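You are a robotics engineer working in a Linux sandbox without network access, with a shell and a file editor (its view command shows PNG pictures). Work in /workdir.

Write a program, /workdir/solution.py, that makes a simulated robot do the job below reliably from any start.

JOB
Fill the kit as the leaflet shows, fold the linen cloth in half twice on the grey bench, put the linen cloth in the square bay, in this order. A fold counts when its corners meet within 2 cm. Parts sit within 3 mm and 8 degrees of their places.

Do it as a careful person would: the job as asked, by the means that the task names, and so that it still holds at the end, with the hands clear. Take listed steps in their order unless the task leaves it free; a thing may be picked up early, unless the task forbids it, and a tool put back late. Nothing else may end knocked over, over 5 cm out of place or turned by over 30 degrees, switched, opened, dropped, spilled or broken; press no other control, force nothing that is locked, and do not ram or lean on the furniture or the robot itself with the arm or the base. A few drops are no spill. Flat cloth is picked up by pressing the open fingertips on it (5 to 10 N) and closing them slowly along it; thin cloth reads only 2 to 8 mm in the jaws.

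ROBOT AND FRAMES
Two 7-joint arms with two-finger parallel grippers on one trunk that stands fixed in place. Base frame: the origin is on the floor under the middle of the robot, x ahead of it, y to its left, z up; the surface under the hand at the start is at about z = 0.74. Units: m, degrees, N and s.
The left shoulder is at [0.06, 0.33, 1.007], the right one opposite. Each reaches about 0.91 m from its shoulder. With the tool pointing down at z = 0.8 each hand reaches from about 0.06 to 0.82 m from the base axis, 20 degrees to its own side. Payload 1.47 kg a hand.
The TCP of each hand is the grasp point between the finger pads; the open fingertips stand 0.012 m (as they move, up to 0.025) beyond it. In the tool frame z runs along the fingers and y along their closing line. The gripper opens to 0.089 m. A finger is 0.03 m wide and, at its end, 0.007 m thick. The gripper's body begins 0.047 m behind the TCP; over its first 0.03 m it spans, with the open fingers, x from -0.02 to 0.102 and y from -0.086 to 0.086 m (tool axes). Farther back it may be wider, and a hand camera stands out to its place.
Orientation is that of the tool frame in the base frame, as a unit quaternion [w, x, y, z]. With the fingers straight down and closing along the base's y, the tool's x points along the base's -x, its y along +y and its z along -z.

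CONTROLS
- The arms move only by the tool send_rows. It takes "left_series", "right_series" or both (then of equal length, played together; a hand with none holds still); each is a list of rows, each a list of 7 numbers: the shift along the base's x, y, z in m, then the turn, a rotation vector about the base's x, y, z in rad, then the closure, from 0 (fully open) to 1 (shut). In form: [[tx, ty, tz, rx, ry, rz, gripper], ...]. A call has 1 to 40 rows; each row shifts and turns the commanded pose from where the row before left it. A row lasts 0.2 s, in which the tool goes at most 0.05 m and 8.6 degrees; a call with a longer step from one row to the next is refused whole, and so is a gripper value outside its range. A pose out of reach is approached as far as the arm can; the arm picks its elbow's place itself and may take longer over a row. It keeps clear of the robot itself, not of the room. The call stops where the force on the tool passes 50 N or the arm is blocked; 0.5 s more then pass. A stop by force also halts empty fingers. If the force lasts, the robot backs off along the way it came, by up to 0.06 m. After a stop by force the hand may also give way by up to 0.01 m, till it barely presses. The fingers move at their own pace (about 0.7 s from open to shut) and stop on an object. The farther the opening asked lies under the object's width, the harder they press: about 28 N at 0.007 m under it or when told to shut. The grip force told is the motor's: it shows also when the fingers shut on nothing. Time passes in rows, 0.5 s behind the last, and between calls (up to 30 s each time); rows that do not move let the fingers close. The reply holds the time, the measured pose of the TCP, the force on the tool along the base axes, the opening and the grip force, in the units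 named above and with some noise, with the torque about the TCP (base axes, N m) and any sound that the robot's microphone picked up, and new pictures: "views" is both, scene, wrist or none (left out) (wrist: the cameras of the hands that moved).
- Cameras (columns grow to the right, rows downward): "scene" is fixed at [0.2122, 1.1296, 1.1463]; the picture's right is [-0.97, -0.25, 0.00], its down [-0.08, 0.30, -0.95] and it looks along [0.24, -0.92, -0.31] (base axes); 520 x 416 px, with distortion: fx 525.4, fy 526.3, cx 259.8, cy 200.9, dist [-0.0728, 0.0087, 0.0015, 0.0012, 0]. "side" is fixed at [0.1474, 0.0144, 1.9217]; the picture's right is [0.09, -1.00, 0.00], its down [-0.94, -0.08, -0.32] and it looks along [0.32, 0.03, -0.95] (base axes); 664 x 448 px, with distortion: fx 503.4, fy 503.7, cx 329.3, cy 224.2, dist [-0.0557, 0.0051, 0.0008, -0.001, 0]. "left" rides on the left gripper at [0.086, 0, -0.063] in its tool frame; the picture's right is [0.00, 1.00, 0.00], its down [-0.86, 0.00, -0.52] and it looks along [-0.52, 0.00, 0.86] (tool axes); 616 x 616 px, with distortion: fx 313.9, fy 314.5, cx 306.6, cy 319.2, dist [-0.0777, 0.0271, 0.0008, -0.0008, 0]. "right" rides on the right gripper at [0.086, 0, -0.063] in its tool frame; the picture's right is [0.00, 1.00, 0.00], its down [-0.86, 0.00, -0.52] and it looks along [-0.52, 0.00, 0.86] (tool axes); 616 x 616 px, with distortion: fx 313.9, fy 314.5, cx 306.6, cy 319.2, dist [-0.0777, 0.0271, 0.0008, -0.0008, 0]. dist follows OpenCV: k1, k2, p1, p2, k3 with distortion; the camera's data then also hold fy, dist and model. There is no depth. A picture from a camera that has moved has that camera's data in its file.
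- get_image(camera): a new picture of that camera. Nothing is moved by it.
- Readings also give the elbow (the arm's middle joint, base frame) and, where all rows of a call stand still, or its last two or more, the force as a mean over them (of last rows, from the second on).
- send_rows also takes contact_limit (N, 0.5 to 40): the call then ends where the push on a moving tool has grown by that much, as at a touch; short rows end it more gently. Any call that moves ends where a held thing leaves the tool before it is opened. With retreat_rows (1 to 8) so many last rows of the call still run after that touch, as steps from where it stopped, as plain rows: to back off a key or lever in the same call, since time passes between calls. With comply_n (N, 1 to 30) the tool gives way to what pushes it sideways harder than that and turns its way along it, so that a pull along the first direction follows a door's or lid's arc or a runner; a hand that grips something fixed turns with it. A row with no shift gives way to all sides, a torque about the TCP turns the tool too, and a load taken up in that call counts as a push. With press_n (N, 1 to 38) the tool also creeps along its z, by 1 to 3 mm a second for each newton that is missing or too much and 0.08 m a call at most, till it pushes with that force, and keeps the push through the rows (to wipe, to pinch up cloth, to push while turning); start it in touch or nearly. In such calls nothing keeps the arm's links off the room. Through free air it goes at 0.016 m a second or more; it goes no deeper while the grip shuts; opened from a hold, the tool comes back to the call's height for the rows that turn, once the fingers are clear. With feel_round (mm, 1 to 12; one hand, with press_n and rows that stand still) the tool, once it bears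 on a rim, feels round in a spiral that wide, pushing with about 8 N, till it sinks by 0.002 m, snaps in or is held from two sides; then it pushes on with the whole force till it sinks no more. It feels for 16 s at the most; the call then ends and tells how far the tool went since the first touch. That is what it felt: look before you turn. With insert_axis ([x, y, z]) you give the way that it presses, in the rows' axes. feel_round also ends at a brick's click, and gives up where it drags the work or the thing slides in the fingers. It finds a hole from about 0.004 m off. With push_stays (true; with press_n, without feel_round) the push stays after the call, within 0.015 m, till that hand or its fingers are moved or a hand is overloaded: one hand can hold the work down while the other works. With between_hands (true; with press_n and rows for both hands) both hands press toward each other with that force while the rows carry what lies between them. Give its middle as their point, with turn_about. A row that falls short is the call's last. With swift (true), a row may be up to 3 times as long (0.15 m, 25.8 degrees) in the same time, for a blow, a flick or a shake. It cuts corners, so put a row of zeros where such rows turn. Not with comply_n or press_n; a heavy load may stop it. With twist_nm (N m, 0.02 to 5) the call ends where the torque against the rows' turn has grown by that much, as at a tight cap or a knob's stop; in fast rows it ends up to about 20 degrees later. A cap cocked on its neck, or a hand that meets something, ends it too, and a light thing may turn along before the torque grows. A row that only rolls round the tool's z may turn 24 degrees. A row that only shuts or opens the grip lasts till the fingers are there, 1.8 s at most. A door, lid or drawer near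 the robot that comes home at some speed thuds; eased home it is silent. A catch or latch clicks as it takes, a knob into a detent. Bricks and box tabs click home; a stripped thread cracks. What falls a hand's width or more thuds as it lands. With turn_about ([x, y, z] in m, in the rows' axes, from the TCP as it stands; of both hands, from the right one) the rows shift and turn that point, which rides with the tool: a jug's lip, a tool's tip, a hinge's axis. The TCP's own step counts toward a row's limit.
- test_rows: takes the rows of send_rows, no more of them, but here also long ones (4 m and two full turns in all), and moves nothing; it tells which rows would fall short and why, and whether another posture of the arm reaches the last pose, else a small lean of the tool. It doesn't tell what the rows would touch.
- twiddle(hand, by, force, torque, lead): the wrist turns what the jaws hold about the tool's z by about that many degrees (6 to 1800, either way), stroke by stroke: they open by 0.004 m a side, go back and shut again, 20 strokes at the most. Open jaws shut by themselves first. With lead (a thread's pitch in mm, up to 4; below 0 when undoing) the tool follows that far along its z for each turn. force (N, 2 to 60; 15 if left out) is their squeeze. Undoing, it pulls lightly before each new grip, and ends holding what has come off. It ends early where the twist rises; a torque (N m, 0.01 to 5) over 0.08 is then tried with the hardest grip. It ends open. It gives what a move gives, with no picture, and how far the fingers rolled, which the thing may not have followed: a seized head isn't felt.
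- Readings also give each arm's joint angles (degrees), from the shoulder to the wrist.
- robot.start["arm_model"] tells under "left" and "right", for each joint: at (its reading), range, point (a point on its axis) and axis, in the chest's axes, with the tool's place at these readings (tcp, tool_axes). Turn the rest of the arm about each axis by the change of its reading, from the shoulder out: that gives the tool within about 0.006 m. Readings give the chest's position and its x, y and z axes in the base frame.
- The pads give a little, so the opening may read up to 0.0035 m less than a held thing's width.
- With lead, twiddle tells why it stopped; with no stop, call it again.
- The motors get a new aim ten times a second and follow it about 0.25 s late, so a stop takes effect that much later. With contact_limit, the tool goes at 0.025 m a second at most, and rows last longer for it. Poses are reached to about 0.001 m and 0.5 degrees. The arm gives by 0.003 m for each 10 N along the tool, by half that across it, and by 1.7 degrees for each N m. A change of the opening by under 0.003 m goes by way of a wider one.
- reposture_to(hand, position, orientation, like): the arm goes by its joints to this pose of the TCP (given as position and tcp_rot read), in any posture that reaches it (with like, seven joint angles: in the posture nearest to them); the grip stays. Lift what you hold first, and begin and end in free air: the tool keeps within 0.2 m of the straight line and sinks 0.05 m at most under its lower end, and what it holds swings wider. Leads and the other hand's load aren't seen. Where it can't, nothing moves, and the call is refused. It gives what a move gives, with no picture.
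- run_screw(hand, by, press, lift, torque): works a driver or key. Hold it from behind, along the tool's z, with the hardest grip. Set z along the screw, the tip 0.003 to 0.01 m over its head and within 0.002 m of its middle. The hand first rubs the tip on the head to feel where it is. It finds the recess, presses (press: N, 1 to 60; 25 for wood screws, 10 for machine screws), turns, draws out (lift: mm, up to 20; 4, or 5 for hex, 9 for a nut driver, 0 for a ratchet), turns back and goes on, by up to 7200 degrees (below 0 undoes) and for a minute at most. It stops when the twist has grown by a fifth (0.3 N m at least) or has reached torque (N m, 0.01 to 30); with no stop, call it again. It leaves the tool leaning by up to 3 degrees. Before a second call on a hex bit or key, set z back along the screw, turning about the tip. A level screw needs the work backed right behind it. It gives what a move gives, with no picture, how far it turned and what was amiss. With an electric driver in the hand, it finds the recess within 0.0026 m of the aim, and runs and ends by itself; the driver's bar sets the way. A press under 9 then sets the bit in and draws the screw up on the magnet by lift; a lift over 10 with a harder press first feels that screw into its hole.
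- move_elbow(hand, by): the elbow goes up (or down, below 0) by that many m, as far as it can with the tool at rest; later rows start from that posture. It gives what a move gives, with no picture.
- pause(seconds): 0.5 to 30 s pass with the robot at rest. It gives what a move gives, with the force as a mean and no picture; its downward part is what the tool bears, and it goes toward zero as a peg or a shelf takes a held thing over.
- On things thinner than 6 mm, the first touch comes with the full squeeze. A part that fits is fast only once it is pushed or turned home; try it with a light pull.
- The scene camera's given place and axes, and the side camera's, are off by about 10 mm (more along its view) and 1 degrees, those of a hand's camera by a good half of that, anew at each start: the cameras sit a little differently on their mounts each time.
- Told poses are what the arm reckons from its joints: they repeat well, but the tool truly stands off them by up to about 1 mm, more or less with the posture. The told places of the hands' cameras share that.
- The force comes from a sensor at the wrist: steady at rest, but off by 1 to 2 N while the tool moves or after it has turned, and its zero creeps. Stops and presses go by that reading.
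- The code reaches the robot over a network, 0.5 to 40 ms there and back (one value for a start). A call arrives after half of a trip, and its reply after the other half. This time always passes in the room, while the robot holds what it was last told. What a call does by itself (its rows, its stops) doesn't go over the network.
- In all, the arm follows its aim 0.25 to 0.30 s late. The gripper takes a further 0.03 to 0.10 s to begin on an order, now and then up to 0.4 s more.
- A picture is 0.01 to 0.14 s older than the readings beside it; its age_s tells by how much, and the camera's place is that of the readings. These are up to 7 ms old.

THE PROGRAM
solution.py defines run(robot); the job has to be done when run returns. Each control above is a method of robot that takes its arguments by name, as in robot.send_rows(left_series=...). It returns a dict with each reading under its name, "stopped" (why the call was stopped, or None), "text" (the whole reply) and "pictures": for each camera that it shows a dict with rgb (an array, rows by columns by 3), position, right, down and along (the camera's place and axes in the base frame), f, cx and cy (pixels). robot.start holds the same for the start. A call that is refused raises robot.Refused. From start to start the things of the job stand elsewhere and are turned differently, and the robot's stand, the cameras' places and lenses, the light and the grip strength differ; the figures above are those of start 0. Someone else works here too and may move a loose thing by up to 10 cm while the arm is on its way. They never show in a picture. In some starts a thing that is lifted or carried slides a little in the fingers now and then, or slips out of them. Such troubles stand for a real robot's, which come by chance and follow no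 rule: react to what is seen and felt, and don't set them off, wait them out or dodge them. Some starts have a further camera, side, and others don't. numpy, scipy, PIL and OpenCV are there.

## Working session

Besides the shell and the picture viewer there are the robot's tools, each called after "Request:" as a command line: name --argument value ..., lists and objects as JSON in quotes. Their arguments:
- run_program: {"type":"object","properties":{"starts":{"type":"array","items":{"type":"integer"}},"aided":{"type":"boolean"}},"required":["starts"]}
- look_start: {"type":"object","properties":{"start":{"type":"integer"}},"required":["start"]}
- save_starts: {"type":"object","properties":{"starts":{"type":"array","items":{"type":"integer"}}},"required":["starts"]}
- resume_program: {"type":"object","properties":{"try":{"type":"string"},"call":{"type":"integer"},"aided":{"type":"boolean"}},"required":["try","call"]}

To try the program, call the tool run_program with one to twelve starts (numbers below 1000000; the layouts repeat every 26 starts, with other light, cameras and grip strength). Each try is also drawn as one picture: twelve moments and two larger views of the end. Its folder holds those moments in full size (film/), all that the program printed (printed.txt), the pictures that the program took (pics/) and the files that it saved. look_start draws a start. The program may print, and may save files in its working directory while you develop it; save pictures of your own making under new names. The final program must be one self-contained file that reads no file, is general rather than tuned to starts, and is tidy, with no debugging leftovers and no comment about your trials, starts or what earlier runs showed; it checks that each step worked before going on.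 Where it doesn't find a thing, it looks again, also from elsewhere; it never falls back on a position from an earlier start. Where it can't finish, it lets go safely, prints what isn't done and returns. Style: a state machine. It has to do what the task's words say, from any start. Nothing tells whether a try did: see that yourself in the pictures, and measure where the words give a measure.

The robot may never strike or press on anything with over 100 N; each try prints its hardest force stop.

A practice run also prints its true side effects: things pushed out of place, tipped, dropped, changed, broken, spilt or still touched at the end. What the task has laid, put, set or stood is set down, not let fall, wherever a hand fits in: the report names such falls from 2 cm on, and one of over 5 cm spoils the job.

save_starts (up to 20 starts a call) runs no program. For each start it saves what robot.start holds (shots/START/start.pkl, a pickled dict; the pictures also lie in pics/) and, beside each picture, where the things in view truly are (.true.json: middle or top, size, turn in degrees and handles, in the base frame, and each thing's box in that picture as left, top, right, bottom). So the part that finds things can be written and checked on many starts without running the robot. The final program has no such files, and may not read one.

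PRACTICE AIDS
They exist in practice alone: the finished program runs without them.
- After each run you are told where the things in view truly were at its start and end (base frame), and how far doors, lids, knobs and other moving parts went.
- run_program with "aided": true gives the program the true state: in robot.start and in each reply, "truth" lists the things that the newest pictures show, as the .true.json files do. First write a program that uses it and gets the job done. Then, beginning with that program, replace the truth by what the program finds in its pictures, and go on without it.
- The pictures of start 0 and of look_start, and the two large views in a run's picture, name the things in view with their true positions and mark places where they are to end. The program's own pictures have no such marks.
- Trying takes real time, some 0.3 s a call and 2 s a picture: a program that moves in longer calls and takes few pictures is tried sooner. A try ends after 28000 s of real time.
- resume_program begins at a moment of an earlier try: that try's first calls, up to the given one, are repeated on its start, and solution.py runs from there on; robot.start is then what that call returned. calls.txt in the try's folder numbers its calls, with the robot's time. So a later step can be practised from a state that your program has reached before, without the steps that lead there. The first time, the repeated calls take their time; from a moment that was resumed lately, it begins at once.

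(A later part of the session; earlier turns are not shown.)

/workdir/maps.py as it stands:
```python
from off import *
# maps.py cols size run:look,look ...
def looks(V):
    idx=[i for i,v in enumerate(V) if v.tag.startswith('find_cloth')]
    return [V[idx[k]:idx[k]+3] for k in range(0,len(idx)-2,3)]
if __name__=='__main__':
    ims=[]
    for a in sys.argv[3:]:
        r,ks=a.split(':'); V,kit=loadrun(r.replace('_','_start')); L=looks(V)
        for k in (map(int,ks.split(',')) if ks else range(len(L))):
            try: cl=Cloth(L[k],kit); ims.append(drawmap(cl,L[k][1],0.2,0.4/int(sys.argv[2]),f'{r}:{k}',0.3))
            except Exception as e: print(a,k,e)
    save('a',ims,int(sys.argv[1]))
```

Request:
run_program --starts '[26,28,29,31,35,37,38,42,43,47,48,50]' --aided true

```text
start 26: the program ran to its end; ended at 321 s after 148 calls; force stops 0; side effects: none; picture: runs/108_start26/film.png
truly, at the start (base frame, m): green gel jar middle [0.432, 0.355, 0.766], turned -100.0 degrees; blue gel jar middle [0.445, 0.298, 0.766], turned 0.0 degrees; pink gel jar middle [0.364, 0.533, 0.754], turned -78.0 degrees; purple gel jar middle [0.515, 0.377, 0.766], turned 95.0 degrees; beige gel jar middle [0.505, 0.295, 0.766], turned 107.0 degrees; ring mould middle [0.427, 0.523, 0.751], turned 147.0 degrees; mixing beaker middle [0.626, 0.405, 0.772], turned 27.0 degrees; gloss bottle middle [0.385, 0.438, 0.791], turned 125.0 degrees; yellow tint bottle middle [0.377, 0.35, 0.787], turned -49.0 degrees; red tint bottle middle [0.666, 0.339, 0.787], turned 37.0 degrees; small resin bottle middle [0.588, 0.497, 0.787], turned 167.0 degrees; linen cloth middle [0.571, -0.324, 0.76], its own corners [[0.644, -0.424, 0.741], [0.592, -0.345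, 0.741], [0.525, -0.253, 0.741], [0.463, -0.361, 0.741]], 25% lying open; grey bench top [0.735, 0.205, 0.74], turned -90.0 degrees; square bay top [0.512, -0.006, 0.757], turned -90.0 degrees; class kit middle [0.512, 0.077, 0.762], turned -90.0 degrees; kit board middle [0.63, 0.175, 0.75], turned -90.0 degrees
truly, at the end (base frame, m): green gel jar middle [0.432, 0.355, 0.766], turned -100.0 degrees; blue gel jar middle [0.445, 0.298, 0.766], turned 0.0 degrees; pink gel jar middle [0.364, 0.533, 0.754], turned -78.0 degrees; purple gel jar middle [0.515, 0.377, 0.766], turned 95.0 degrees; beige gel jar middle [0.505, 0.295, 0.766], turned 107.0 degrees; ring mould middle [0.427, 0.523, 0.751], turned 147.0 degrees; mixing beaker middle [0.626, 0.405, 0.772], turned 27.0 degrees; gloss bottle middle [0.385, 0.438, 0.791], turned 125.0 degrees; yellow tint bottle middle [0.377, 0.35, 0.787], turned -49.0 degrees; red tint bottle middle [0.666, 0.339, 0.787], turned 37.0 degrees; small resin bottle middle [0.588, 0.497, 0.787], turned 167.0 degrees; linen cloth middle [0.51, -0.005, 0.762], its own corners [[0.448, -0.07, 0.758], [0.45, -0.068, 0.76], [0.447, -0.073, 0.765], [0.448, -0.055, 0.771]], 24% lying open; grey bench top [0.735, 0.205, 0.74], turned -90.0 degrees; square bay top [0.512, -0.005, 0.757], turned -90.0 degrees; class kit middle [0.512, 0.078, 0.762], turned -90.0 degrees; kit board middle [0.63, 0.175, 0.75], turned -90.0 degrees

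start 28: the program ran to its end; ended at 227 s after 101 calls; force stops 0; side effects: none; picture: runs/108_start28/film.png
truly, at the start (base frame, m): green gel jar middle [0.2, 0.454, 0.76], turned 131.0 degrees; blue gel jar middle [0.199, 0.259, 0.76], turned 169.0 degrees; pink gel jar middle [0.48, 0.487, 0.76], turned -24.0 degrees; purple gel jar middle [0.326, 0.443, 0.766], turned -90.0 degrees; beige gel jar middle [0.392, 0.505, 0.754], turned -85.0 degrees; ring mould middle [0.366, 0.33, 0.763], turned -70.0 degrees; mixing beaker middle [0.383, 0.424, 0.772], turned 169.0 degrees; gloss bottle middle [0.295, 0.376, 0.791], turned 142.0 degrees; yellow tint bottle middle [0.297, 0.496, 0.775], turned 105.0 degrees; red tint bottle middle [0.521, 0.418, 0.787], turned 25.0 degrees; small resin bottle middle [0.468, 0.34, 0.799], turned 2.0 degrees; linen cloth middle [0.431, -0.292, 0.754], its own corners [[0.472, -0.403, 0.741], [0.442, -0.321, 0.741], [0.407, -0.197, 0.741], [0.318, -0.243, 0.741]], 27% lying open; grey bench top [0.585, 0.205, 0.74], turned -90.0 degrees; square bay top [0.362, -0.006, 0.757], turned -90.0 degrees; class kit leaflet middle [0.644, 0.175, 0.885], turned -90.0 degrees; class kit middle [0.362, 0.077, 0.762], turned -90.0 degrees
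truly, at the end (base frame, m): green gel jar middle [0.2, 0.454, 0.76], turned 131.0 degrees; blue gel jar middle [0.199, 0.259, 0.76], turned 169.0 degrees; pink gel jar middle [0.48, 0.487, 0.76], turned -24.0 degrees; purple gel jar middle [0.326, 0.443, 0.766], turned -90.0 degrees; beige gel jar middle [0.392, 0.505, 0.754], turned -85.0 degrees; ring mould middle [0.366, 0.33, 0.763], turned -70.0 degrees; mixing beaker middle [0.383, 0.424, 0.772], turned 169.0 degrees; gloss bottle middle [0.295, 0.376, 0.791], turned 142.0 degrees; yellow tint bottle middle [0.297, 0.496, 0.775], turned 105.0 degrees; red tint bottle middle [0.521, 0.418, 0.787], turned 25.0 degrees; small resin bottle middle [0.468, 0.34, 0.799], turned 2.0 degrees; linen cloth middle [0.398, -0.203, 0.748], its own corners [[0.464, -0.335, 0.747], [0.459, -0.334, 0.749], [0.462, -0.077, 0.776], [0.459, -0.076, 0.774]], 48% lying open; grey bench top [0.585, 0.205, 0.74], turned -90.0 degrees; square bay top [0.362, -0.006, 0.757], turned -90.0 degrees; green t-shirt middle [0.609, 0.641, 0.775], its own corners (two of the hem, then the upper outer ends) [[0.529, 0.646, 0.742], [0.606, 0.664, 0.742], [0.627, 0.541, 0.741], [0.549, 0.713, 0.743]], the middle of its top edge [0.702, 0.588, 0.742], 18% lying open; class kit middle [0.362, 0.077, 0.762], turned -90.0 degrees

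start 29: the program ran to its end; ended at 307 s after 148 calls; force stops 0; side effects: none; picture: runs/108_start29/film.png
truly, at the start (base frame, m): green gel jar middle [0.311, 0.324, 0.766], turned 144.0 degrees; blue gel jar middle [0.331, 0.238, 0.766], turned 96.0 degrees; pink gel jar middle [0.483, 0.316, 0.766], turned 51.0 degrees; purple gel jar middle [0.407, 0.348, 0.766], turned -18.0 degrees; beige gel jar middle [0.496, 0.244, 0.766], turned -16.0 degrees; ring mould middle [0.39, 0.219, 0.763], turned 73.0 degrees; mixing beaker middle [0.34, 0.441, 0.76], turned 170.0 degrees; gloss bottle middle [0.407, 0.296, 0.791], turned -19.0 degrees; yellow tint bottle middle [0.413, 0.409, 0.775], turned 42.0 degrees; red tint bottle middle [0.297, 0.393, 0.775], turned 82.0 degrees; small resin bottle middle [0.535, 0.36, 0.799], turned -96.0 degrees; linen cloth middle [0.424, -0.382, 0.754], its own corners [[0.455, -0.489, 0.741], [0.435, -0.408, 0.741], [0.386, -0.292, 0.741], [0.324, -0.336, 0.741]], 25% lying open; grey bench top [0.635, 0.105, 0.74], turned -90.0 degrees; square bay top [0.412, -0.106, 0.757], turned -90.0 degrees; class kit middle [0.412, -0.023, 0.762], turned -90.0 degrees; kit board middle [0.53, 0.075, 0.75], turned -90.0 degrees
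truly, at the end (base frame, m): green gel jar middle [0.311, 0.324, 0.766], turned 144.0 degrees; blue gel jar middle [0.331, 0.238, 0.766], turned 96.0 degrees; pink gel jar middle [0.483, 0.316, 0.766], turned 51.0 degrees; purple gel jar middle [0.407, 0.348, 0.766], turned -18.0 degrees; beige gel jar middle [0.496, 0.244, 0.766], turned -16.0 degrees; ring mould middle [0.39, 0.219, 0.763], turned 73.0 degrees; mixing beaker middle [0.34, 0.441, 0.76], turned 170.0 degrees; gloss bottle middle [0.407, 0.296, 0.791], turned -18.0 degrees; yellow tint bottle middle [0.413, 0.409, 0.775], turned 42.0 degrees; red tint bottle middle [0.297, 0.393, 0.775], turned 82.0 degrees; small resin bottle middle [0.535, 0.36, 0.799], turned -96.0 degrees; linen cloth middle [0.413, -0.098, 0.762], its own corners [[0.361, -0.176, 0.759], [0.365, -0.171, 0.76], [0.36, -0.169, 0.765], [0.359, -0.161, 0.769]], 22% lying open; grey bench top [0.635, 0.105, 0.74], turned -90.0 degrees; square bay top [0.412, -0.105, 0.757], turned -90.0 degrees; class kit middle [0.412, -0.022, 0.762], turned -90.0 degrees; kit board middle [0.53, 0.075, 0.75], turned -90.0 degrees

start 31: the program ran to its end; ended at 378 s after 176 calls; force stops 0; side effects: none; picture: runs/108_start31/film.png
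truly, at the start (base frame, m): green gel jar middle [0.34, 0.569, 0.766], turned -100.0 degrees; blue gel jar middle [0.301, 0.469, 0.761], turned -118.0 degrees; pink gel jar middle [0.331, 0.402, 0.766], turned 57.0 degrees; purple gel jar middle [0.556, 0.465, 0.766], turned -104.0 degrees; beige gel jar middle [0.448, 0.637, 0.754], turned 119.0 degrees; ring mould middle [0.378, 0.632, 0.751], turned -176.0 degrees; mixing beaker middle [0.408, 0.515, 0.772], turned 124.0 degrees; gloss bottle middle [0.415, 0.438, 0.791], turned 23.0 degrees; yellow tint bottle middle [0.629, 0.548, 0.787], turned 125.0 degrees; red tint bottle middle [0.5, 0.454, 0.787], turned 28.0 degrees; small resin bottle middle [0.587, 0.398, 0.799], turned 164.0 degrees; linen cloth middle [0.475, -0.222, 0.756], its own corners [[0.547, -0.303, 0.741], [0.5, -0.211, 0.74], [0.399, -0.146, 0.741], [0.361, -0.242, 0.741]], 27% lying open; grey bench top [0.685, 0.305, 0.74], turned -90.0 degrees; square bay top [0.462, 0.094, 0.757], turned -90.0 degrees; class kit middle [0.462, 0.177, 0.762], turned -90.0 degrees; kit board middle [0.58, 0.275, 0.75], turned -90.0 degrees
truly, at the end (base frame, m): green gel jar middle [0.34, 0.569, 0.766], turned -100.0 degrees; blue gel jar middle [0.301, 0.469, 0.761], turned -118.0 degrees; pink gel jar middle [0.331, 0.402, 0.766], turned 57.0 degrees; purple gel jar middle [0.556, 0.465, 0.766], turned -104.0 degrees; beige gel jar middle [0.448, 0.637, 0.754], turned 119.0 degrees; ring mould middle [0.378, 0.632, 0.751], turned -176.0 degrees; mixing beaker middle [0.408, 0.515, 0.772], turned 124.0 degrees; gloss bottle middle [0.415, 0.438, 0.791], turned 23.0 degrees; yellow tint bottle middle [0.629, 0.548, 0.787], turned 125.0 degrees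; red tint bottle middle [0.5, 0.454, 0.787], turned 28.0 degrees; small resin bottle middle [0.587, 0.398, 0.799], turned 164.0 degrees; linen cloth middle [0.459, 0.108, 0.763], its own corners [[0.395, 0.063, 0.759], [0.397, 0.061, 0.759], [0.404, 0.058, 0.775], [0.402, 0.048, 0.775]], 22% lying open; grey bench top [0.685, 0.305, 0.74], turned -90.0 degrees; square bay top [0.462, 0.095, 0.757], turned -90.0 degrees; class kit middle [0.462, 0.178, 0.762], turned -90.0 degrees; kit board middle [0.58, 0.275, 0.75], turned -90.0 degrees

start 35: the program ran to its end; ended at 356 s after 134 calls; force stops 0; side effects: none; picture: runs/108_start35/film.png
truly, at the start (base frame, m): green gel jar middle [0.651, 0.492, 0.754], turned 44.0 degrees; blue gel jar middle [0.413, 0.466, 0.754], turned -13.0 degrees; pink gel jar middle [0.481, 0.483, 0.754], turned -7.0 degrees; purple gel jar middle [0.57, 0.443, 0.754], turned -101.0 degrees; beige gel jar middle [0.49, 0.396, 0.766], turned 14.0 degrees; ring mould middle [0.457, 0.261, 0.763], turned -83.0 degrees; mixing beaker middle [0.661, 0.248, 0.772], turned 88.0 degrees; gloss bottle middle [0.402, 0.246, 0.779], turned 158.0 degrees; yellow tint bottle middle [0.717, 0.451, 0.775], turned 44.0 degrees; red tint bottle middle [0.743, 0.387, 0.787], turned -98.0 degrees; small resin bottle middle [0.529, 0.298, 0.799], turned -138.0 degrees; linen cloth middle [0.578, -0.391, 0.759], its own corners [[0.606, -0.506, 0.741], [0.591, -0.412, 0.741], [0.562, -0.293, 0.741], [0.475, -0.424, 0.741]], 26% lying open; grey bench top [0.785, 0.155, 0.74], turned -90.0 degrees; square bay top [0.562, -0.056, 0.757], turned -90.0 degrees; kit board middle [0.68, 0.125, 0.75], turned -90.0 degrees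; class kit middle [0.562, 0.027, 0.762], turned -90.0 degrees
truly, at the end (base frame, m): green gel jar middle [0.651, 0.492, 0.754], turned 44.0 degrees; blue gel jar middle [0.413, 0.466, 0.754], turned -13.0 degrees; pink gel jar middle [0.481, 0.483, 0.754], turned -7.0 degrees; purple gel jar middle [0.57, 0.443, 0.754], turned -101.0 degrees; beige gel jar middle [0.49, 0.396, 0.766], turned 14.0 degrees; ring mould middle [0.457, 0.261, 0.763], turned -83.0 degrees; mixing beaker middle [0.661, 0.248, 0.772], turned 88.0 degrees; gloss bottle middle [0.402, 0.246, 0.779], turned 158.0 degrees; yellow tint bottle middle [0.717, 0.451, 0.775], turned 44.0 degrees; red tint bottle middle [0.743, 0.387, 0.787], turned -98.0 degrees; small resin bottle middle [0.529, 0.298, 0.799], turned -138.0 degrees; linen cloth middle [0.62, -0.322, 0.745], its own corners [[0.575, -0.312, 0.748], [0.807, -0.319, 0.742], [0.566, -0.341, 0.741], [0.438, -0.319, 0.741]], 54% lying open; grey bench top [0.785, 0.155, 0.74], turned -90.0 degrees; square bay top [0.562, -0.056, 0.757], turned -90.0 degrees; class kit middle [0.562, 0.027, 0.762], turned -90.0 degrees

start 37: the program ran to its end; ended at 394 s after 176 calls; force stops 0; side effects: none; picture: runs/108_start37/film.png
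truly, at the start (base frame, m): green gel jar middle [0.58, 0.537, 0.754], turned 94.0 degrees; blue gel jar middle [0.595, 0.446, 0.766], turned 179.0 degrees; pink gel jar middle [0.39, 0.429, 0.766], turned -44.0 degrees; purple gel jar middle [0.479, 0.292, 0.766], turned -175.0 degrees; beige gel jar middle [0.349, 0.235, 0.76], turned 9.0 degrees; ring mould middle [0.412, 0.515, 0.751], turned 104.0 degrees; mixing beaker middle [0.72, 0.426, 0.772], turned -88.0 degrees; gloss bottle middle [0.558, 0.289, 0.791], turned -106.0 degrees; yellow tint bottle middle [0.591, 0.363, 0.787], turned 20.0 degrees; red tint bottle middle [0.472, 0.343, 0.787], turned 118.0 degrees; small resin bottle middle [0.527, 0.454, 0.799], turned 102.0 degrees; linen cloth middle [0.525, -0.306, 0.76], its own corners [[0.609, -0.394, 0.741], [0.548, -0.317, 0.741], [0.476, -0.241, 0.741], [0.417, -0.346, 0.741]], 24% lying open; grey bench top [0.735, 0.205, 0.74], turned -90.0 degrees; square bay top [0.512, -0.006, 0.757], turned -90.0 degrees; class kit middle [0.512, 0.077, 0.762], turned -90.0 degrees; kit board middle [0.63, 0.175, 0.75], turned -90.0 degrees
truly, at the end (base frame, m): green gel jar middle [0.58, 0.537, 0.754], turned 94.0 degrees; blue gel jar middle [0.595, 0.446, 0.766], turned 179.0 degrees; pink gel jar middle [0.39, 0.429, 0.766], turned -44.0 degrees; purple gel jar middle [0.479, 0.292, 0.766], turned -175.0 degrees; beige gel jar middle [0.349, 0.235, 0.76], turned 9.0 degrees; ring mould middle [0.412, 0.515, 0.751], turned 104.0 degrees; mixing beaker middle [0.72, 0.426, 0.772], turned -88.0 degrees; gloss bottle middle [0.558, 0.289, 0.791], turned -106.0 degrees; yellow tint bottle middle [0.591, 0.363, 0.787], turned 20.0 degrees; red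 tint bottle middle [0.472, 0.343, 0.787], turned 118.0 degrees; small resin bottle middle [0.527, 0.454, 0.799], turned 102.0 degrees; linen cloth middle [0.51, -0.002, 0.763], its own corners [[0.448, -0.068, 0.761], [0.447, -0.065, 0.758], [0.449, -0.051, 0.783], [0.458, -0.053, 0.762]], 24% lying open; grey bench top [0.735, 0.205, 0.74], turned -90.0 degrees; square bay top [0.512, -0.005, 0.757], turned -90.0 degrees; class kit middle [0.512, 0.078, 0.762], turned -90.0 degrees; kit board middle [0.63, 0.175, 0.75], turned -90.0 degrees

start 38: the program ran to its end; ended at 296 s after 134 calls; force stops 0; side effects: none; picture: runs/108_start38/film.png
truly, at the start (base frame, m): green gel jar middle [0.352, 0.586, 0.754], turned -76.0 degrees; blue gel jar middle [0.418, 0.545, 0.754], turned -21.0 degrees; pink gel jar middle [0.565, 0.361, 0.766], turned -106.0 degrees; purple gel jar middle [0.513, 0.475, 0.766], turned -46.0 degrees; beige gel jar middle [0.3, 0.512, 0.76], turned 10.0 degrees; ring mould middle [0.469, 0.345, 0.763], turned -86.0 degrees; mixing beaker middle [0.421, 0.436, 0.772], turned 59.0 degrees; gloss bottle middle [0.35, 0.359, 0.791], turned 64.0 degrees; yellow tint bottle middle [0.612, 0.478, 0.787], turned 55.0 degrees; red tint bottle middle [0.639, 0.57, 0.751], turned 175.0 degrees; small resin bottle middle [0.537, 0.574, 0.787], turned 170.0 degrees; linen cloth middle [0.513, -0.274, 0.754], its own corners [[0.564, -0.354, 0.741], [0.525, -0.271, 0.74], [0.44, -0.201, 0.743], [0.397, -0.287, 0.741]], 27% lying open; grey bench top [0.685, 0.255, 0.74], turned -90.0 degrees; square bay top [0.462, 0.044, 0.757], turned -90.0 degrees; class kit middle [0.462, 0.127, 0.762], turned -90.0 degrees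; folded green t-shirt middle [0.449, 0.907, 0.771], turned -89.0 degrees
truly, at the end (base frame, m): green gel jar middle [0.352, 0.586, 0.754], turned -76.0 degrees; blue gel jar middle [0.418, 0.545, 0.754], turned -21.0 degrees; pink gel jar middle [0.565, 0.361, 0.766], turned -106.0 degrees; purple gel jar middle [0.513, 0.475, 0.766], turned -46.0 degrees; beige gel jar middle [0.3, 0.512, 0.76], turned 10.0 degrees; ring mould middle [0.469, 0.345, 0.763], turned -86.0 degrees; mixing beaker middle [0.421, 0.436, 0.772], turned 59.0 degrees; gloss bottle middle [0.35, 0.359, 0.791], turned 64.0 degrees; yellow tint bottle middle [0.612, 0.478, 0.787], turned 55.0 degrees; red tint bottle middle [0.639, 0.57, 0.751], turned 175.0 degrees; small resin bottle middle [0.537, 0.574, 0.787], turned 170.0 degrees; linen cloth middle [0.518, -0.228, 0.744], its own corners [[0.488, -0.07, 0.741], [0.342, -0.288, 0.741], [0.481, -0.178, 0.741], [0.713, -0.227, 0.741]], 69% lying open; grey bench top [0.685, 0.255, 0.74], turned -90.0 degrees; square bay top [0.462, 0.044, 0.757], turned -90.0 degrees; class kit middle [0.462, 0.127, 0.762], turned -90.0 degrees

start 42: the program ran to its end; ended at 306 s after 150 calls; force stops 1, the hardest at 50 N; side effects: none; picture: runs/108_start42/film.png
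truly, at the start (base frame, m): green gel jar middle [0.469, 0.197, 0.766], turned 109.0 degrees; blue gel jar middle [0.383, 0.194, 0.766], turned 14.0 degrees; pink gel jar middle [0.558, 0.346, 0.766], turned -44.0 degrees; purple gel jar middle [0.569, 0.44, 0.754], turned 25.0 degrees; beige gel jar middle [0.504, 0.41, 0.754], turned -114.0 degrees; ring mould middle [0.494, 0.332, 0.763], turned -169.0 degrees; mixing beaker middle [0.643, 0.242, 0.772], turned 82.0 degrees; gloss bottle middle [0.392, 0.272, 0.791], turned -9.0 degrees; yellow tint bottle middle [0.623, 0.289, 0.787], turned -13.0 degrees; red tint bottle middle [0.573, 0.269, 0.787], turned -105.0 degrees; small resin bottle middle [0.714, 0.332, 0.799], turned -164.0 degrees; linen cloth middle [0.582, -0.378, 0.753], its own corners [[0.59, -0.484, 0.741], [0.589, -0.393, 0.74], [0.534, -0.285, 0.741], [0.501, -0.31, 0.741]], 24% lying open; grey bench top [0.735, 0.105, 0.74], turned -90.0 degrees; square bay top [0.512, -0.106, 0.757], turned -90.0 degrees; class kit middle [0.512, -0.023, 0.762], turned -90.0 degrees; kit board middle [0.63, 0.075, 0.75], turned -90.0 degrees
truly, at the end (base frame, m): green gel jar middle [0.469, 0.197, 0.766], turned 109.0 degrees; blue gel jar middle [0.383, 0.194, 0.766], turned 14.0 degrees; pink gel jar middle [0.558, 0.346, 0.766], turned -44.0 degrees; purple gel jar middle [0.569, 0.44, 0.754], turned 25.0 degrees; beige gel jar middle [0.504, 0.41, 0.754], turned -114.0 degrees; ring mould middle [0.494, 0.332, 0.763], turned -169.0 degrees; mixing beaker middle [0.643, 0.242, 0.772], turned 82.0 degrees; gloss bottle middle [0.392, 0.272, 0.791], turned -9.0 degrees; yellow tint bottle middle [0.623, 0.289, 0.787], turned -13.0 degrees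; red tint bottle middle [0.573, 0.269, 0.787], turned -105.0 degrees; small resin bottle middle [0.714, 0.332, 0.799], turned -164.0 degrees; linen cloth middle [0.513, -0.101, 0.762], its own corners [[0.457, -0.175, 0.758], [0.46, -0.171, 0.759], [0.457, -0.17, 0.759], [0.457, -0.16, 0.769]], 23% lying open; grey bench top [0.735, 0.105, 0.74], turned -90.0 degrees; square bay top [0.512, -0.105, 0.757], turned -90.0 degrees; class kit middle [0.512, -0.022, 0.762], turned -90.0 degrees; kit board middle [0.63, 0.075, 0.75], turned -90.0 degrees

start 43: the program ran to its end; ended at 322 s after 152 calls; force stops 0; side effects: none; picture: runs/108_start43/film.png
truly, at the start (base frame, m): green gel jar middle [0.443, 0.581, 0.754], turned -90.0 degrees; blue gel jar middle [0.551, 0.427, 0.766], turned -108.0 degrees; pink gel jar middle [0.429, 0.441, 0.766], turned 88.0 degrees; purple gel jar middle [0.668, 0.34, 0.766], turned 169.0 degrees; beige gel jar middle [0.761, 0.518, 0.766], turned 49.0 degrees; ring mould middle [0.432, 0.502, 0.763], turned 59.0 degrees; mixing beaker middle [0.572, 0.555, 0.757], turned -178.0 degrees; gloss bottle middle [0.553, 0.352, 0.791], turned -72.0 degrees; yellow tint bottle middle [0.501, 0.554, 0.775], turned -23.0 degrees; red tint bottle middle [0.715, 0.399, 0.787], turned 1.0 degrees; small resin bottle middle [0.599, 0.348, 0.799], turned 15.0 degrees; linen cloth middle [0.546, -0.232, 0.757], its own corners [[0.595, -0.332, 0.741], [0.562, -0.252, 0.741], [0.511, -0.146, 0.741], [0.434, -0.201, 0.741]], 25% lying open; grey bench top [0.785, 0.255, 0.74], turned -90.0 degrees; square bay top [0.562, 0.044, 0.757], turned -90.0 degrees; class kit middle [0.562, 0.127, 0.762], turned -90.0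 degrees; kit board middle [0.68, 0.225, 0.75], turned -90.0 degrees
truly, at the end (base frame, m): green gel jar middle [0.443, 0.581, 0.754], turned -90.0 degrees; blue gel jar middle [0.551, 0.427, 0.766], turned -108.0 degrees; pink gel jar middle [0.429, 0.441, 0.766], turned 88.0 degrees; purple gel jar middle [0.668, 0.34, 0.766], turned 169.0 degrees; beige gel jar middle [0.761, 0.518, 0.766], turned 49.0 degrees; ring mould middle [0.432, 0.502, 0.763], turned 59.0 degrees; mixing beaker middle [0.572, 0.555, 0.757], turned -178.0 degrees; gloss bottle middle [0.553, 0.352, 0.791], turned -72.0 degrees; yellow tint bottle middle [0.501, 0.554, 0.775], turned -23.0 degrees; red tint bottle middle [0.715, 0.399, 0.787], turned 1.0 degrees; small resin bottle middle [0.599, 0.348, 0.799], turned 15.0 degrees; linen cloth middle [0.56, 0.048, 0.762], its own corners [[0.492, -0.018, 0.758], [0.498, -0.01, 0.759], [0.498, -0.02, 0.759], [0.497, -0.005, 0.769]], 23% lying open; grey bench top [0.785, 0.255, 0.74], turned -90.0 degrees; square bay top [0.562, 0.045, 0.757], turned -90.0 degrees; class kit middle [0.562, 0.128, 0.762], turned -90.0 degrees; kit board middle [0.68, 0.225, 0.75], turned -90.0 degrees

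start 47: the program ran to its end; ended at 318 s after 148 calls; force stops 0; side effects: none; picture: runs/108_start47/film.png
truly, at the start (base frame, m): green gel jar middle [0.644, 0.496, 0.754], turned -174.0 degrees; blue gel jar middle [0.329, 0.461, 0.766], turned -38.0 degrees; pink gel jar middle [0.488, 0.314, 0.766], turned -154.0 degrees; purple gel jar middle [0.604, 0.304, 0.766], turned -77.0 degrees; beige gel jar middle [0.426, 0.374, 0.766], turned -90.0 degrees; ring mould middle [0.567, 0.364, 0.763], turned -88.0 degrees; mixing beaker middle [0.422, 0.539, 0.76], turned 174.0 degrees; gloss bottle middle [0.535, 0.419, 0.791], turned 83.0 degrees; yellow tint bottle middle [0.3, 0.389, 0.775], turned -49.0 degrees; red tint bottle middle [0.48, 0.406, 0.787], turned 2.0 degrees; small resin bottle middle [0.537, 0.523, 0.787], turned -135.0 degrees; linen cloth middle [0.521, -0.241, 0.758], its own corners [[0.597, -0.328, 0.741], [0.545, -0.248, 0.741], [0.478, -0.158, 0.74], [0.406, -0.265, 0.742]], 28% lying open; grey bench top [0.685, 0.205, 0.74], turned -90.0 degrees; square bay top [0.462, -0.006, 0.757], turned -90.0 degrees; class kit middle [0.462, 0.077, 0.762], turned -90.0 degrees; kit board middle [0.58, 0.175, 0.75], turned -90.0 degrees
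truly, at the end (base frame, m): green gel jar middle [0.644, 0.496, 0.754], turned -174.0 degrees; blue gel jar middle [0.329, 0.461, 0.766], turned -38.0 degrees; pink gel jar middle [0.488, 0.314, 0.766], turned -154.0 degrees; purple gel jar middle [0.604, 0.304, 0.766], turned -77.0 degrees; beige gel jar middle [0.426, 0.374, 0.766], turned -90.0 degrees; ring mould middle [0.567, 0.364, 0.763], turned -88.0 degrees; mixing beaker middle [0.422, 0.539, 0.76], turned 174.0 degrees; gloss bottle middle [0.535, 0.419, 0.791], turned 83.0 degrees; yellow tint bottle middle [0.3, 0.389, 0.775], turned -49.0 degrees; red tint bottle middle [0.48, 0.406, 0.787], turned 2.0 degrees; small resin bottle middle [0.537, 0.523, 0.787], turned -135.0 degrees; linen cloth middle [0.46, -0.003, 0.762], its own corners [[0.397, -0.069, 0.758], [0.397, -0.066, 0.759], [0.397, -0.07, 0.759], [0.397, -0.053, 0.77]], 23% lying open; grey bench top [0.685, 0.205, 0.74], turned -90.0 degrees; square bay top [0.462, -0.005, 0.757], turned -90.0 degrees; class kit middle [0.462, 0.078, 0.762], turned -90.0 degrees; kit board middle [0.58, 0.175, 0.75], turned -90.0 degrees

start 48: the program ran to its end; ended at 438 s after 178 calls; force stops 0; side effects: none; picture: runs/108_start48/film.png
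truly, at the start (base frame, m): green gel jar middle [0.453, 0.238, 0.766], turned -126.0 degrees; blue gel jar middle [0.39, 0.237, 0.766], turned -49.0 degrees; pink gel jar middle [0.541, 0.388, 0.754], turned -39.0 degrees; purple gel jar middle [0.476, 0.293, 0.766], turned -90.0 degrees; beige gel jar middle [0.464, 0.349, 0.754], turned -52.0 degrees; ring mould middle [0.596, 0.295, 0.763], turned 129.0 degrees; mixing beaker middle [0.396, 0.378, 0.76], turned 101.0 degrees; gloss bottle middle [0.715, 0.283, 0.791], turned -176.0 degrees; yellow tint bottle middle [0.417, 0.153, 0.787], turned -138.0 degrees; red tint bottle middle [0.66, 0.291, 0.787], turned -157.0 degrees; small resin bottle middle [0.352, 0.327, 0.787], turned -110.0 degrees; linen cloth middle [0.533, -0.406, 0.756], its own corners [[0.617, -0.468, 0.741], [0.558, -0.398, 0.741], [0.45, -0.349, 0.741], [0.418, -0.462, 0.741]], 30% lying open; grey bench top [0.735, 0.055, 0.74], turned -90.0 degrees; square bay top [0.512, -0.156, 0.757], turned -90.0 degrees; class kit middle [0.512, -0.073, 0.762], turned -90.0 degrees; kit board middle [0.63, 0.025, 0.75], turned -90.0 degrees
truly, at the end (base frame, m): green gel jar middle [0.453, 0.238, 0.766], turned -126.0 degrees; blue gel jar middle [0.39, 0.237, 0.766], turned -49.0 degrees; pink gel jar middle [0.541, 0.388, 0.754], turned -39.0 degrees; purple gel jar middle [0.476, 0.293, 0.766], turned -90.0 degrees; beige gel jar middle [0.464, 0.349, 0.754], turned -52.0 degrees; ring mould middle [0.596, 0.295, 0.763], turned 129.0 degrees; mixing beaker middle [0.396, 0.378, 0.76], turned 101.0 degrees; gloss bottle middle [0.715, 0.283, 0.791], turned -176.0 degrees; yellow tint bottle middle [0.417, 0.153, 0.787], turned -138.0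 degrees; red tint bottle middle [0.66, 0.291, 0.787], turned -157.0 degrees; small resin bottle middle [0.352, 0.327, 0.787], turned -110.0 degrees; linen cloth middle [0.508, -0.148, 0.763], its own corners [[0.448, -0.218, 0.758], [0.456, -0.197, 0.776], [0.455, -0.224, 0.764], [0.446, -0.204, 0.761]], 25% lying open; grey bench top [0.735, 0.055, 0.74], turned -90.0 degrees; square bay top [0.512, -0.155, 0.757], turned -90.0 degrees; class kit middle [0.512, -0.072, 0.762], turned -90.0 degrees; kit board middle [0.63, 0.025, 0.75], turned -90.0 degrees

start 50: the program ran to its end; ended at 285 s after 125 calls; force stops 0; side effects: none; picture: runs/108_start50/film.png
truly, at the start (base frame, m): green gel jar middle [0.374, 0.458, 0.754], turned -81.0 degrees; blue gel jar middle [0.437, 0.47, 0.754], turned -135.0 degrees; pink gel jar middle [0.652, 0.25, 0.766], turned -22.0 degrees; purple gel jar middle [0.684, 0.372, 0.766], turned -4.0 degrees; beige gel jar middle [0.35, 0.2, 0.76], turned 80.0 degrees; ring mould middle [0.527, 0.267, 0.763], turned 109.0 degrees; mixing beaker middle [0.61, 0.467, 0.757], turned -7.0 degrees; gloss bottle middle [0.629, 0.379, 0.791], turned 171.0 degrees; yellow tint bottle middle [0.353, 0.363, 0.775], turned -29.0 degrees; red tint bottle middle [0.408, 0.28, 0.787], turned 52.0 degrees; small resin bottle middle [0.697, 0.451, 0.787], turned -162.0 degrees; linen cloth middle [0.574, -0.331, 0.76], its own corners [[0.648, -0.403, 0.741], [0.593, -0.336, 0.741], [0.523, -0.261, 0.741], [0.467, -0.365, 0.741]], 25% lying open; grey bench top [0.735, 0.155, 0.74], turned -90.0 degrees; square bay top [0.512, -0.056, 0.757], turned -90.0 degrees; class kit middle [0.512, 0.027, 0.762], turned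 -90.0 degrees; kit board middle [0.63, 0.125, 0.75], turned -90.0 degrees
truly, at the end (base frame, m): green gel jar middle [0.374, 0.458, 0.754], turned -81.0 degrees; blue gel jar middle [0.437, 0.47, 0.754], turned -135.0 degrees; pink gel jar middle [0.652, 0.25, 0.766], turned -22.0 degrees; purple gel jar middle [0.684, 0.372, 0.766], turned -4.0 degrees; beige gel jar middle [0.35, 0.2, 0.76], turned 80.0 degrees; ring mould middle [0.527, 0.267, 0.763], turned 109.0 degrees; mixing beaker middle [0.61, 0.467, 0.757], turned -7.0 degrees; gloss bottle middle [0.629, 0.379, 0.791], turned 171.0 degrees; yellow tint bottle middle [0.353, 0.363, 0.775], turned -29.0 degrees; red tint bottle middle [0.408, 0.28, 0.787], turned 52.0 degrees; small resin bottle middle [0.697, 0.451, 0.787], turned -162.0 degrees; linen cloth middle [0.489, -0.3, 0.746], its own corners [[0.429, -0.387, 0.745], [0.431, -0.376, 0.743], [0.458, -0.398, 0.759], [0.398, -0.237, 0.746]], 33% lying open; grey bench top [0.735, 0.155, 0.74], turned -90.0 degrees; square bay top [0.512, -0.056, 0.757], turned -90.0 degrees; class kit middle [0.512, 0.027, 0.762], turned -90.0 degrees; folded green t-shirt middle [0.499, 0.807, 0.771], turned -89.0 degrees
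```

```bash
cd /workdir; W=135 ./st 108
```

```text
== 108_start26
  a0.21 208x129 f0.58
39 open_cloth
   try c3:19 c0:23 
   c2.7 b180 jaw 2.0 1.5
   span 212 jaw 2.0 1.5
  a0.94 273x269 f0.93 skew 5 true 4 xy 19,12,3,3 z 0,0,0,13
119 square_cloth
  a0.97 274x276 f0.94 skew 4 true 0 xy 21,8,4,3 z 0,0,0,13
159 fold_once
   c0.0 b180 jaw 2.5 2.5
  a0.43 143x234 f0.93 STRIP 01 al -1 bk 2 23 al 7 bk -2 z 1,6,28,30
242 fold_twice
   bite 2.0 at -23,-170 dir -89 len 245
  a0.26 142x139 f0.96 PACKET S15 b -3,-3,8,-2 s 1,-1,1,-2 z 0,3,8,15
285 stow_cloth
   8.8 S14 b -2,-3,9,-3 s 1,0,1,-2 z 0,3,7,14
   8.0 S21 b 4,1,6,-12 s 0,-1,2,0 z 0,2,7,13
   60.0 S20 b 4,2,6,-12 s 0,-2,1,0 z 0,2,7,13
  bay False 88,70 -75,-72 13,-2 FINAL S20 b 4,2,6,-12 s 0,-2,1,0 z 1,3,8,14 at -64,-59
END 321
== 108_start28
  a0.26 123x229 f0.68
40 open_cloth
   try c3:20 c0:25 
   c1.6 b12 jaw 2.0 2.3
   span 235 jaw 2.0 1.6
  a1.00 282x278 f0.93 skew 19 true 18 xy 5,5,4,8 z 0,6,2,2
122 square_cloth
  a0.97 269x279 f0.95 skew -12 true -3 xy 4,6,8,6 z 0,8,2,2
158 fold_once
   c2.4 b0 jaw 2.9 2.0
  ! 215.3 ['the right forearm leant on something, up to 98 N', 'stopped in row 6 (right hand): the arm was blocked (forearm on somethin
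FOLD_ONCE: stopped in row 6 (right hand): the arm was blocked (forearm on something outside); the commanded pose is now the measured on
215 recover_cloth
  ! 226.7 ['the right forearm leant on something, up to 18 N', 'stopped (right hand): the arm was blocked; the commanded pose is now th
FIND_CLOTH: stopped (right hand): the arm was blocked; the commanded pose is now the measured one
END 227
== 108_start29
  a0.22 119x210 f0.65
39 open_cloth
   try c3:19 c0:26 
   c1.1 b-180 jaw 1.9 2.4
   span 235 jaw 1.9 2.4
  a0.97 271x275 f0.95 skew 5 true 16 xy 8,7,2,3 z 0,0,0,14
118 square_cloth
  a0.99 270x277 f0.97 skew -2 true 9 xy 8,7,3,4 z 0,0,0,14
156 fold_once
   c0.1 b-180 jaw 1.9 1.9
  a0.45 144x244 f0.93 STRIP 01 al -4 bk 3 23 al 2 bk 0 z 3,3,42,39
229 fold_twice
   bite 1.9 at -20,-170 dir -89 len 253
  a0.26 138x141 f0.97 PACKET S12 b 2,-2,2,-3 s 1,-3,2,0 z 1,2,7,12
269 stow_cloth
   4.8 S14 b 3,-1,2,-3 s 1,-3,2,1 z 2,2,5,15
   4.8 S18 b 7,2,-1,-8 s 0,-4,2,3 z 1,2,6,10
   60.5 S18 b 7,2,0,-8 s 0,-4,1,2 z 1,2,7,11
  bay False 158,137 -76,-67 82,70 FINAL S18 b 7,2,0,-8 s 0,-4,1,2 z 2,3,8,12 at -50,-64
END 307
== 108_start31
  a0.26 206x152 f0.61
39 open_cloth
   try c3:20 c0:26 
   c1.1 b180 jaw 2.0 7.6
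   span 227 jaw 1.7 6.9
  a0.86 269x273 f0.85
119 open_cloth
   try c2:26 c1:13 
   c0.0 b180 jaw 2.0 9.6
   span 235 jaw 2.0 9.6
  a0.93 272x261 f0.95 skew 3 true -1 xy 14,15,4,3 z 0,11,12,0
194 square_cloth
  a0.92 272x262 f0.95 skew -10 true -9 xy 13,14,4,3 z 0,11,12,0
229 fold_once
   c0.0 b180 jaw 3.3 2.3
  a0.40 142x230 f0.90 STRIP 01 al -3 bk 0 23 al 6 bk -3 z 2,1,26,43
297 fold_twice
   bite 1.7 at -10,-170 dir -91 len 232
  a0.24 137x139 f0.91 PACKET S22 b -5,-7,1,10 s 3,2,-4,-2 z 1,1,18,15
341 stow_cloth
   9.2 S23 b -5,-7,3,10 s 4,3,-5,-3 z 1,1,18,16
   7.9 S23 b -6,-3,0,9 s 4,3,-5,-2 z 1,0,17,17
   59.7 S23 b -6,-4,-1,9 s 5,3,-4,-2 z 1,1,17,17
  bay False 147,147 -76,-55 71,92 FINAL S23 b -6,-4,-1,9 s 5,3,-4,-2 z 2,2,18,18 at -63,-36
END 378
== 108_start35
  a0.21 208x138 f0.53
39 open_cloth
   try c2:24 c0:26 
   c3.4 b-168 jaw 8.8 2.3
   span 235 jaw 8.5 2.0
  a0.38 238x225 f0.51
129 open_cloth
   try c2:16 c3:17 
   c5.2 b180 jaw 8.5 2.3
   span 209 jaw 2.9 2.3
  a0.44 306x200 f0.52
208 open_cloth
   try c2:42 c3:19 
   c4.2 b180 jaw 2.9 2.3
   span 224 jaw 2.9 2.3
  a0.74 264x265 f0.77
294 open_cloth
294 drape_cloth
   c2.2 b180 jaw 2.0
  a0.56 354x192 f0.60
356 give_up
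END 356
== 108_start37
  a0.20 232x123 f0.52
39 open_cloth
   try c3:21 c0:24 
   c2.1 b180 jaw 1.6 2.0
   span 217 jaw 1.6 2.0
  a0.98 273x276 f0.94
119 open_cloth
   try c2:25 c1:23 
   c1.5 b180 jaw 2.0 4.0
   span 235 jaw 2.0 2.0
  a0.98 265x278 f0.97 skew 8 true 21 xy 2,5,6,19 z 2,11,14,7
205 square_cloth
  a0.97 263x280 f0.95 skew -10 true 9 xy 4,5,3,20 z 3,11,14,6
242 fold_once
   c0.0 b180 jaw 2.0 2.0
  a0.43 142x240 f0.93 STRIP 01 al -3 bk -1 23 al 18 bk 14 z 7,0,35,41
319 fold_twice
   bite 2.0 at -18,-170 dir -90 len 250
  a0.26 137x140 f0.98 PACKET S25 b 7,5,-1,-11 s 4,5,-1,-7 z 5,0,24,3
358 stow_cloth
   3.6 S24 b 7,5,-3,-10 s 4,5,-1,-8 z 5,0,22,3
   3.6 S30 b 9,6,-10,-6 s 4,4,1,-8 z 3,0,25,5
   60.4 S29 b 9,6,-8,-6 s 3,4,2,-8 z 3,0,25,4
  bay False 166,134 -94,-69 72,65 FINAL S29 b 9,6,-8,-6 s 3,4,2,-8 z 4,1,26,5 at -61,-54
END 394
== 108_start38
  a0.26 181x151 f0.70
38 open_cloth
   try c3:21 c0:23 
   c1.2 b-180 jaw 2.0 2.0
   span 198 jaw 2.0 1.7
  a0.73 260x220 f0.93
112 open_cloth
   try c2:24 c3:26 
   c0.6 b-180 jaw 2.0 2.0
OPEN_CLOTH: the cloth is taut between the hands
145 recover_cloth
  a0.28 274x107 f0.69
175 open_cloth
   try c1:12 c0:51 
   c0.3 b-180 jaw 3.3 4.3
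   span 193 jaw 2.3 4.0
  a0.53 189x261 f0.78
247 open_cloth
247 drape_cloth
   c0.0 b-180 jaw 2.0
  a0.71 275x279 f0.67
296 give_up
END 296
== 108_start42
  a0.22 121x202 f0.67
39 open_cloth
   try c3:21 c0:24 
   c3.0 b180 jaw 2.0 2.0
   span 235 jaw 2.0 2.0
  ! 104.5 ['stopped in row 11 (left hand): the force on the tool passed its limit at 50 N (the readings are from after the stop); the c
OPEN_CLOTH: stopped in row 11 (left hand): the force on the tool passed its limit at 50 N (the readings are from after the stop); the c
104 recover_cloth
  a0.99 282x274 f0.94 skew 13 true 21 xy 5,7,3,3 z 0,0,3,12
124 square_cloth
  a1.00 273x276 f0.97 skew -3 true 8 xy 2,5,5,4 z 0,0,3,12
160 fold_once
   c1.1 b180 jaw 2.0 2.3
  a0.44 145x247 f0.89 STRIP 01 al -4 bk 3 23 al -4 bk 1 z 0,1,46,39
230 fold_twice
   bite 2.0 at -37,-170 dir -86 len 251
  a0.26 139x140 f0.97 PACKET S14 b 3,0,0,-3 s 1,-1,1,-1 z 0,1,1,12
269 stow_cloth
   4.3 S12 b 4,0,1,-4 s 0,-2,1,0 z 0,1,1,9
   4.3 S20 b 7,3,0,-10 s 1,-2,0,1 z 0,1,1,11
   60.4 S19 b 6,2,1,-9 s 1,-2,1,1 z 0,1,1,11
  bay True 117,122 -71,-68 46,54 FINAL S19 b 6,2,1,-9 s 1,-2,1,1 z 1,2,2,12 at -54,-63
END 306
== 108_start43
SIGHT_RIGHT: the kit does not show
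  a0.22 218x110 f0.67
45 open_cloth
   try c3:22 c0:25 
   c1.5 b180 jaw 2.0 2.0
   span 212 jaw 2.0 2.0
  a0.93 274x269 f0.91 skew 7 true 21 xy 17,10,4,6 z 5,0,0,14
132 square_cloth
  a0.97 275x273 f0.94 skew 8 true 16 xy 7,7,0,6 z 7,0,0,14
172 fold_once
   c0.0 b180 jaw 2.3 2.0
  a0.43 142x235 f0.93 STRIP 01 al -9 bk 5 23 al 5 bk 0 z 0,2,30,29
246 fold_twice
   bite 2.0 at -24,-170 dir -88 len 245
  a0.26 140x142 f0.96 PACKET S14 b 1,-6,8,-2 s 5,-1,-3,-1 z 0,1,1,10
285 stow_cloth
   4.4 S14 b 1,-6,8,-3 s 5,-1,-2,-3 z 0,1,0,9
   4.0 S17 b 4,-3,7,-8 s 4,-2,-1,0 z 0,1,1,10
   60.1 S18 b 5,-3,7,-8 s 4,-2,-2,-1 z 0,1,1,11
  bay False 157,144 -87,-70 70,74 FINAL S18 b 5,-3,7,-8 s 4,-2,-2,-1 z 1,2,2,12 at -66,-58
END 322
== 108_start47
  a0.27 228x141 f0.61
40 open_cloth
   try c3:22 c0:20 
   c1.2 b-180 jaw 2.1 7.3
   span 192 jaw 2.1 2.1
  a0.97 275x277 f0.93 skew 11 true 16 xy 4,7,0,6 z 11,0,0,13
125 square_cloth
  a1.01 273x277 f0.97 skew -1 true 5 xy 6,4,4,7 z 10,0,0,13
167 fold_once
   c0.0 b-180 jaw 2.1 2.1
  a0.44 143x241 f0.93 STRIP 01 al -2 bk 1 23 al -1 bk 2 z 0,1,42,37
241 fold_twice
   bite 2.1 at -17,-170 dir -90 len 252
  a0.26 140x140 f0.98 PACKET S13 b 0,-1,3,-1 s 1,0,1,-1 z 0,1,1,13
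280 stow_cloth
   7.7 S13 b 0,-1,4,-2 s 1,0,1,-2 z 0,1,1,12
   4.6 S22 b 6,2,6,-13 s 0,0,0,-1 z 0,1,1,12
   59.8 S20 b 5,2,6,-12 s 0,0,0,0 z 0,1,1,12
  bay False 166,145 -94,-71 72,74 FINAL S20 b 5,2,6,-12 s 0,0,0,0 z 1,2,2,13 at -67,-59
END 318
== 108_start48
  a0.28 209x152 f0.64
38 open_cloth
   try c3:23 c0:24 none
   try c2:52 c0:24 
   c5.8 b-168 jaw 2.0 2.4
   span 235 jaw 2.0 2.0
  a0.41 200x246 f0.61
131 open_cloth
   try c1:40 c0:26 
   c7.0 b-156 jaw 2.8 2.4
   span 235 jaw 2.0 2.0
  a1.00 277x274 f0.95 skew 3 true 17 xy 14,19,4,8 z 9,8,1,2
239 square_cloth
  a1.01 277x275 f0.97 skew -1 true 12 xy 10,20,3,6 z 9,8,1,2
277 fold_once
   c1.8 b180 jaw 1.6 2.0
  a0.42 139x230 f0.96 STRIP 03 al -8 bk -2 12 al -16 bk 4 z 0,21,21,5
355 fold_twice
   bite 2.0 at -11,-170 dir -93 len 247
  a0.27 148x141 f0.93 PACKET S33 b 2,-13,17,-7 s 4,-7,-4,6 z 0,18,5,4
401 stow_cloth
   11.2 S32 b 0,-11,17,-8 s 5,-8,-4,7 z 0,19,4,3
   11.2 S29 b 7,-14,13,-7 s 3,-5,-4,5 z 0,18,7,3
   60.0 S30 b 7,-14,13,-7 s 3,-5,-4,5 z 0,18,6,3
  bay True 143,142 -73,-71 70,71 FINAL S30 b 7,-14,13,-7 s 3,-5,-4,5 z 1,19,7,4 at -60,-56
END 438
== 108_start50
  a0.21 203x128 f0.60
39 open_cloth
   try c3:21 c0:17 
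   c3.2 b180 jaw 1.9 1.5
   span 217 jaw 1.5 1.5
  a0.94 273x273 f0.92 skew -5 true 6 xy 17,7,1,8 z 0,0,0,14
129 square_cloth
  a0.95 272x275 f0.93 skew 12 true 20 xy 13,3,1,6 z 0,0,0,13
165 fold_once
   c0.3 b180 jaw 1.9 1.9
  a0.42 142x235 f0.92 STRIP 01 al -11 bk 3 23 al 10 bk -2 z 3,1,21,27
237 fold_twice
   bite 1.5 at -18,-170 dir -89 len 244
  a0.33 210x161 f0.71
285 open_cloth
END 285
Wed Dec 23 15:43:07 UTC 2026
```

```bash
cd /workdir; ./py maps.py 5 310 108_26:1 108_43:1 108_50:1,3,4 108_31:1,2 108_37:1,2 108_48:2 108_35:0,1,2,3,4 108_38:0,1,2,3,4; grep -n -B3 -A3 blocked runs/108_start28/calls.txt | cut -c1-250 | head -30; tail -5 runs/108_start28/calls.txt | cut -c1-200; ls runs/108_start28/film | head -20
```

```text
97 219.7 s send_rows
98 222.0 s reposture_to
99 224.2 s send_rows
100 225.4 s send_rows
101 226.7 s reposture_to
00_0s.png
01_14s.png
02_28s.png
03_52s.png
04_85s.png
05_101s.png
06_114s.png
07_129s.png
08_148s.png
09_186s.png
10_210s.png
11_227s.png
```

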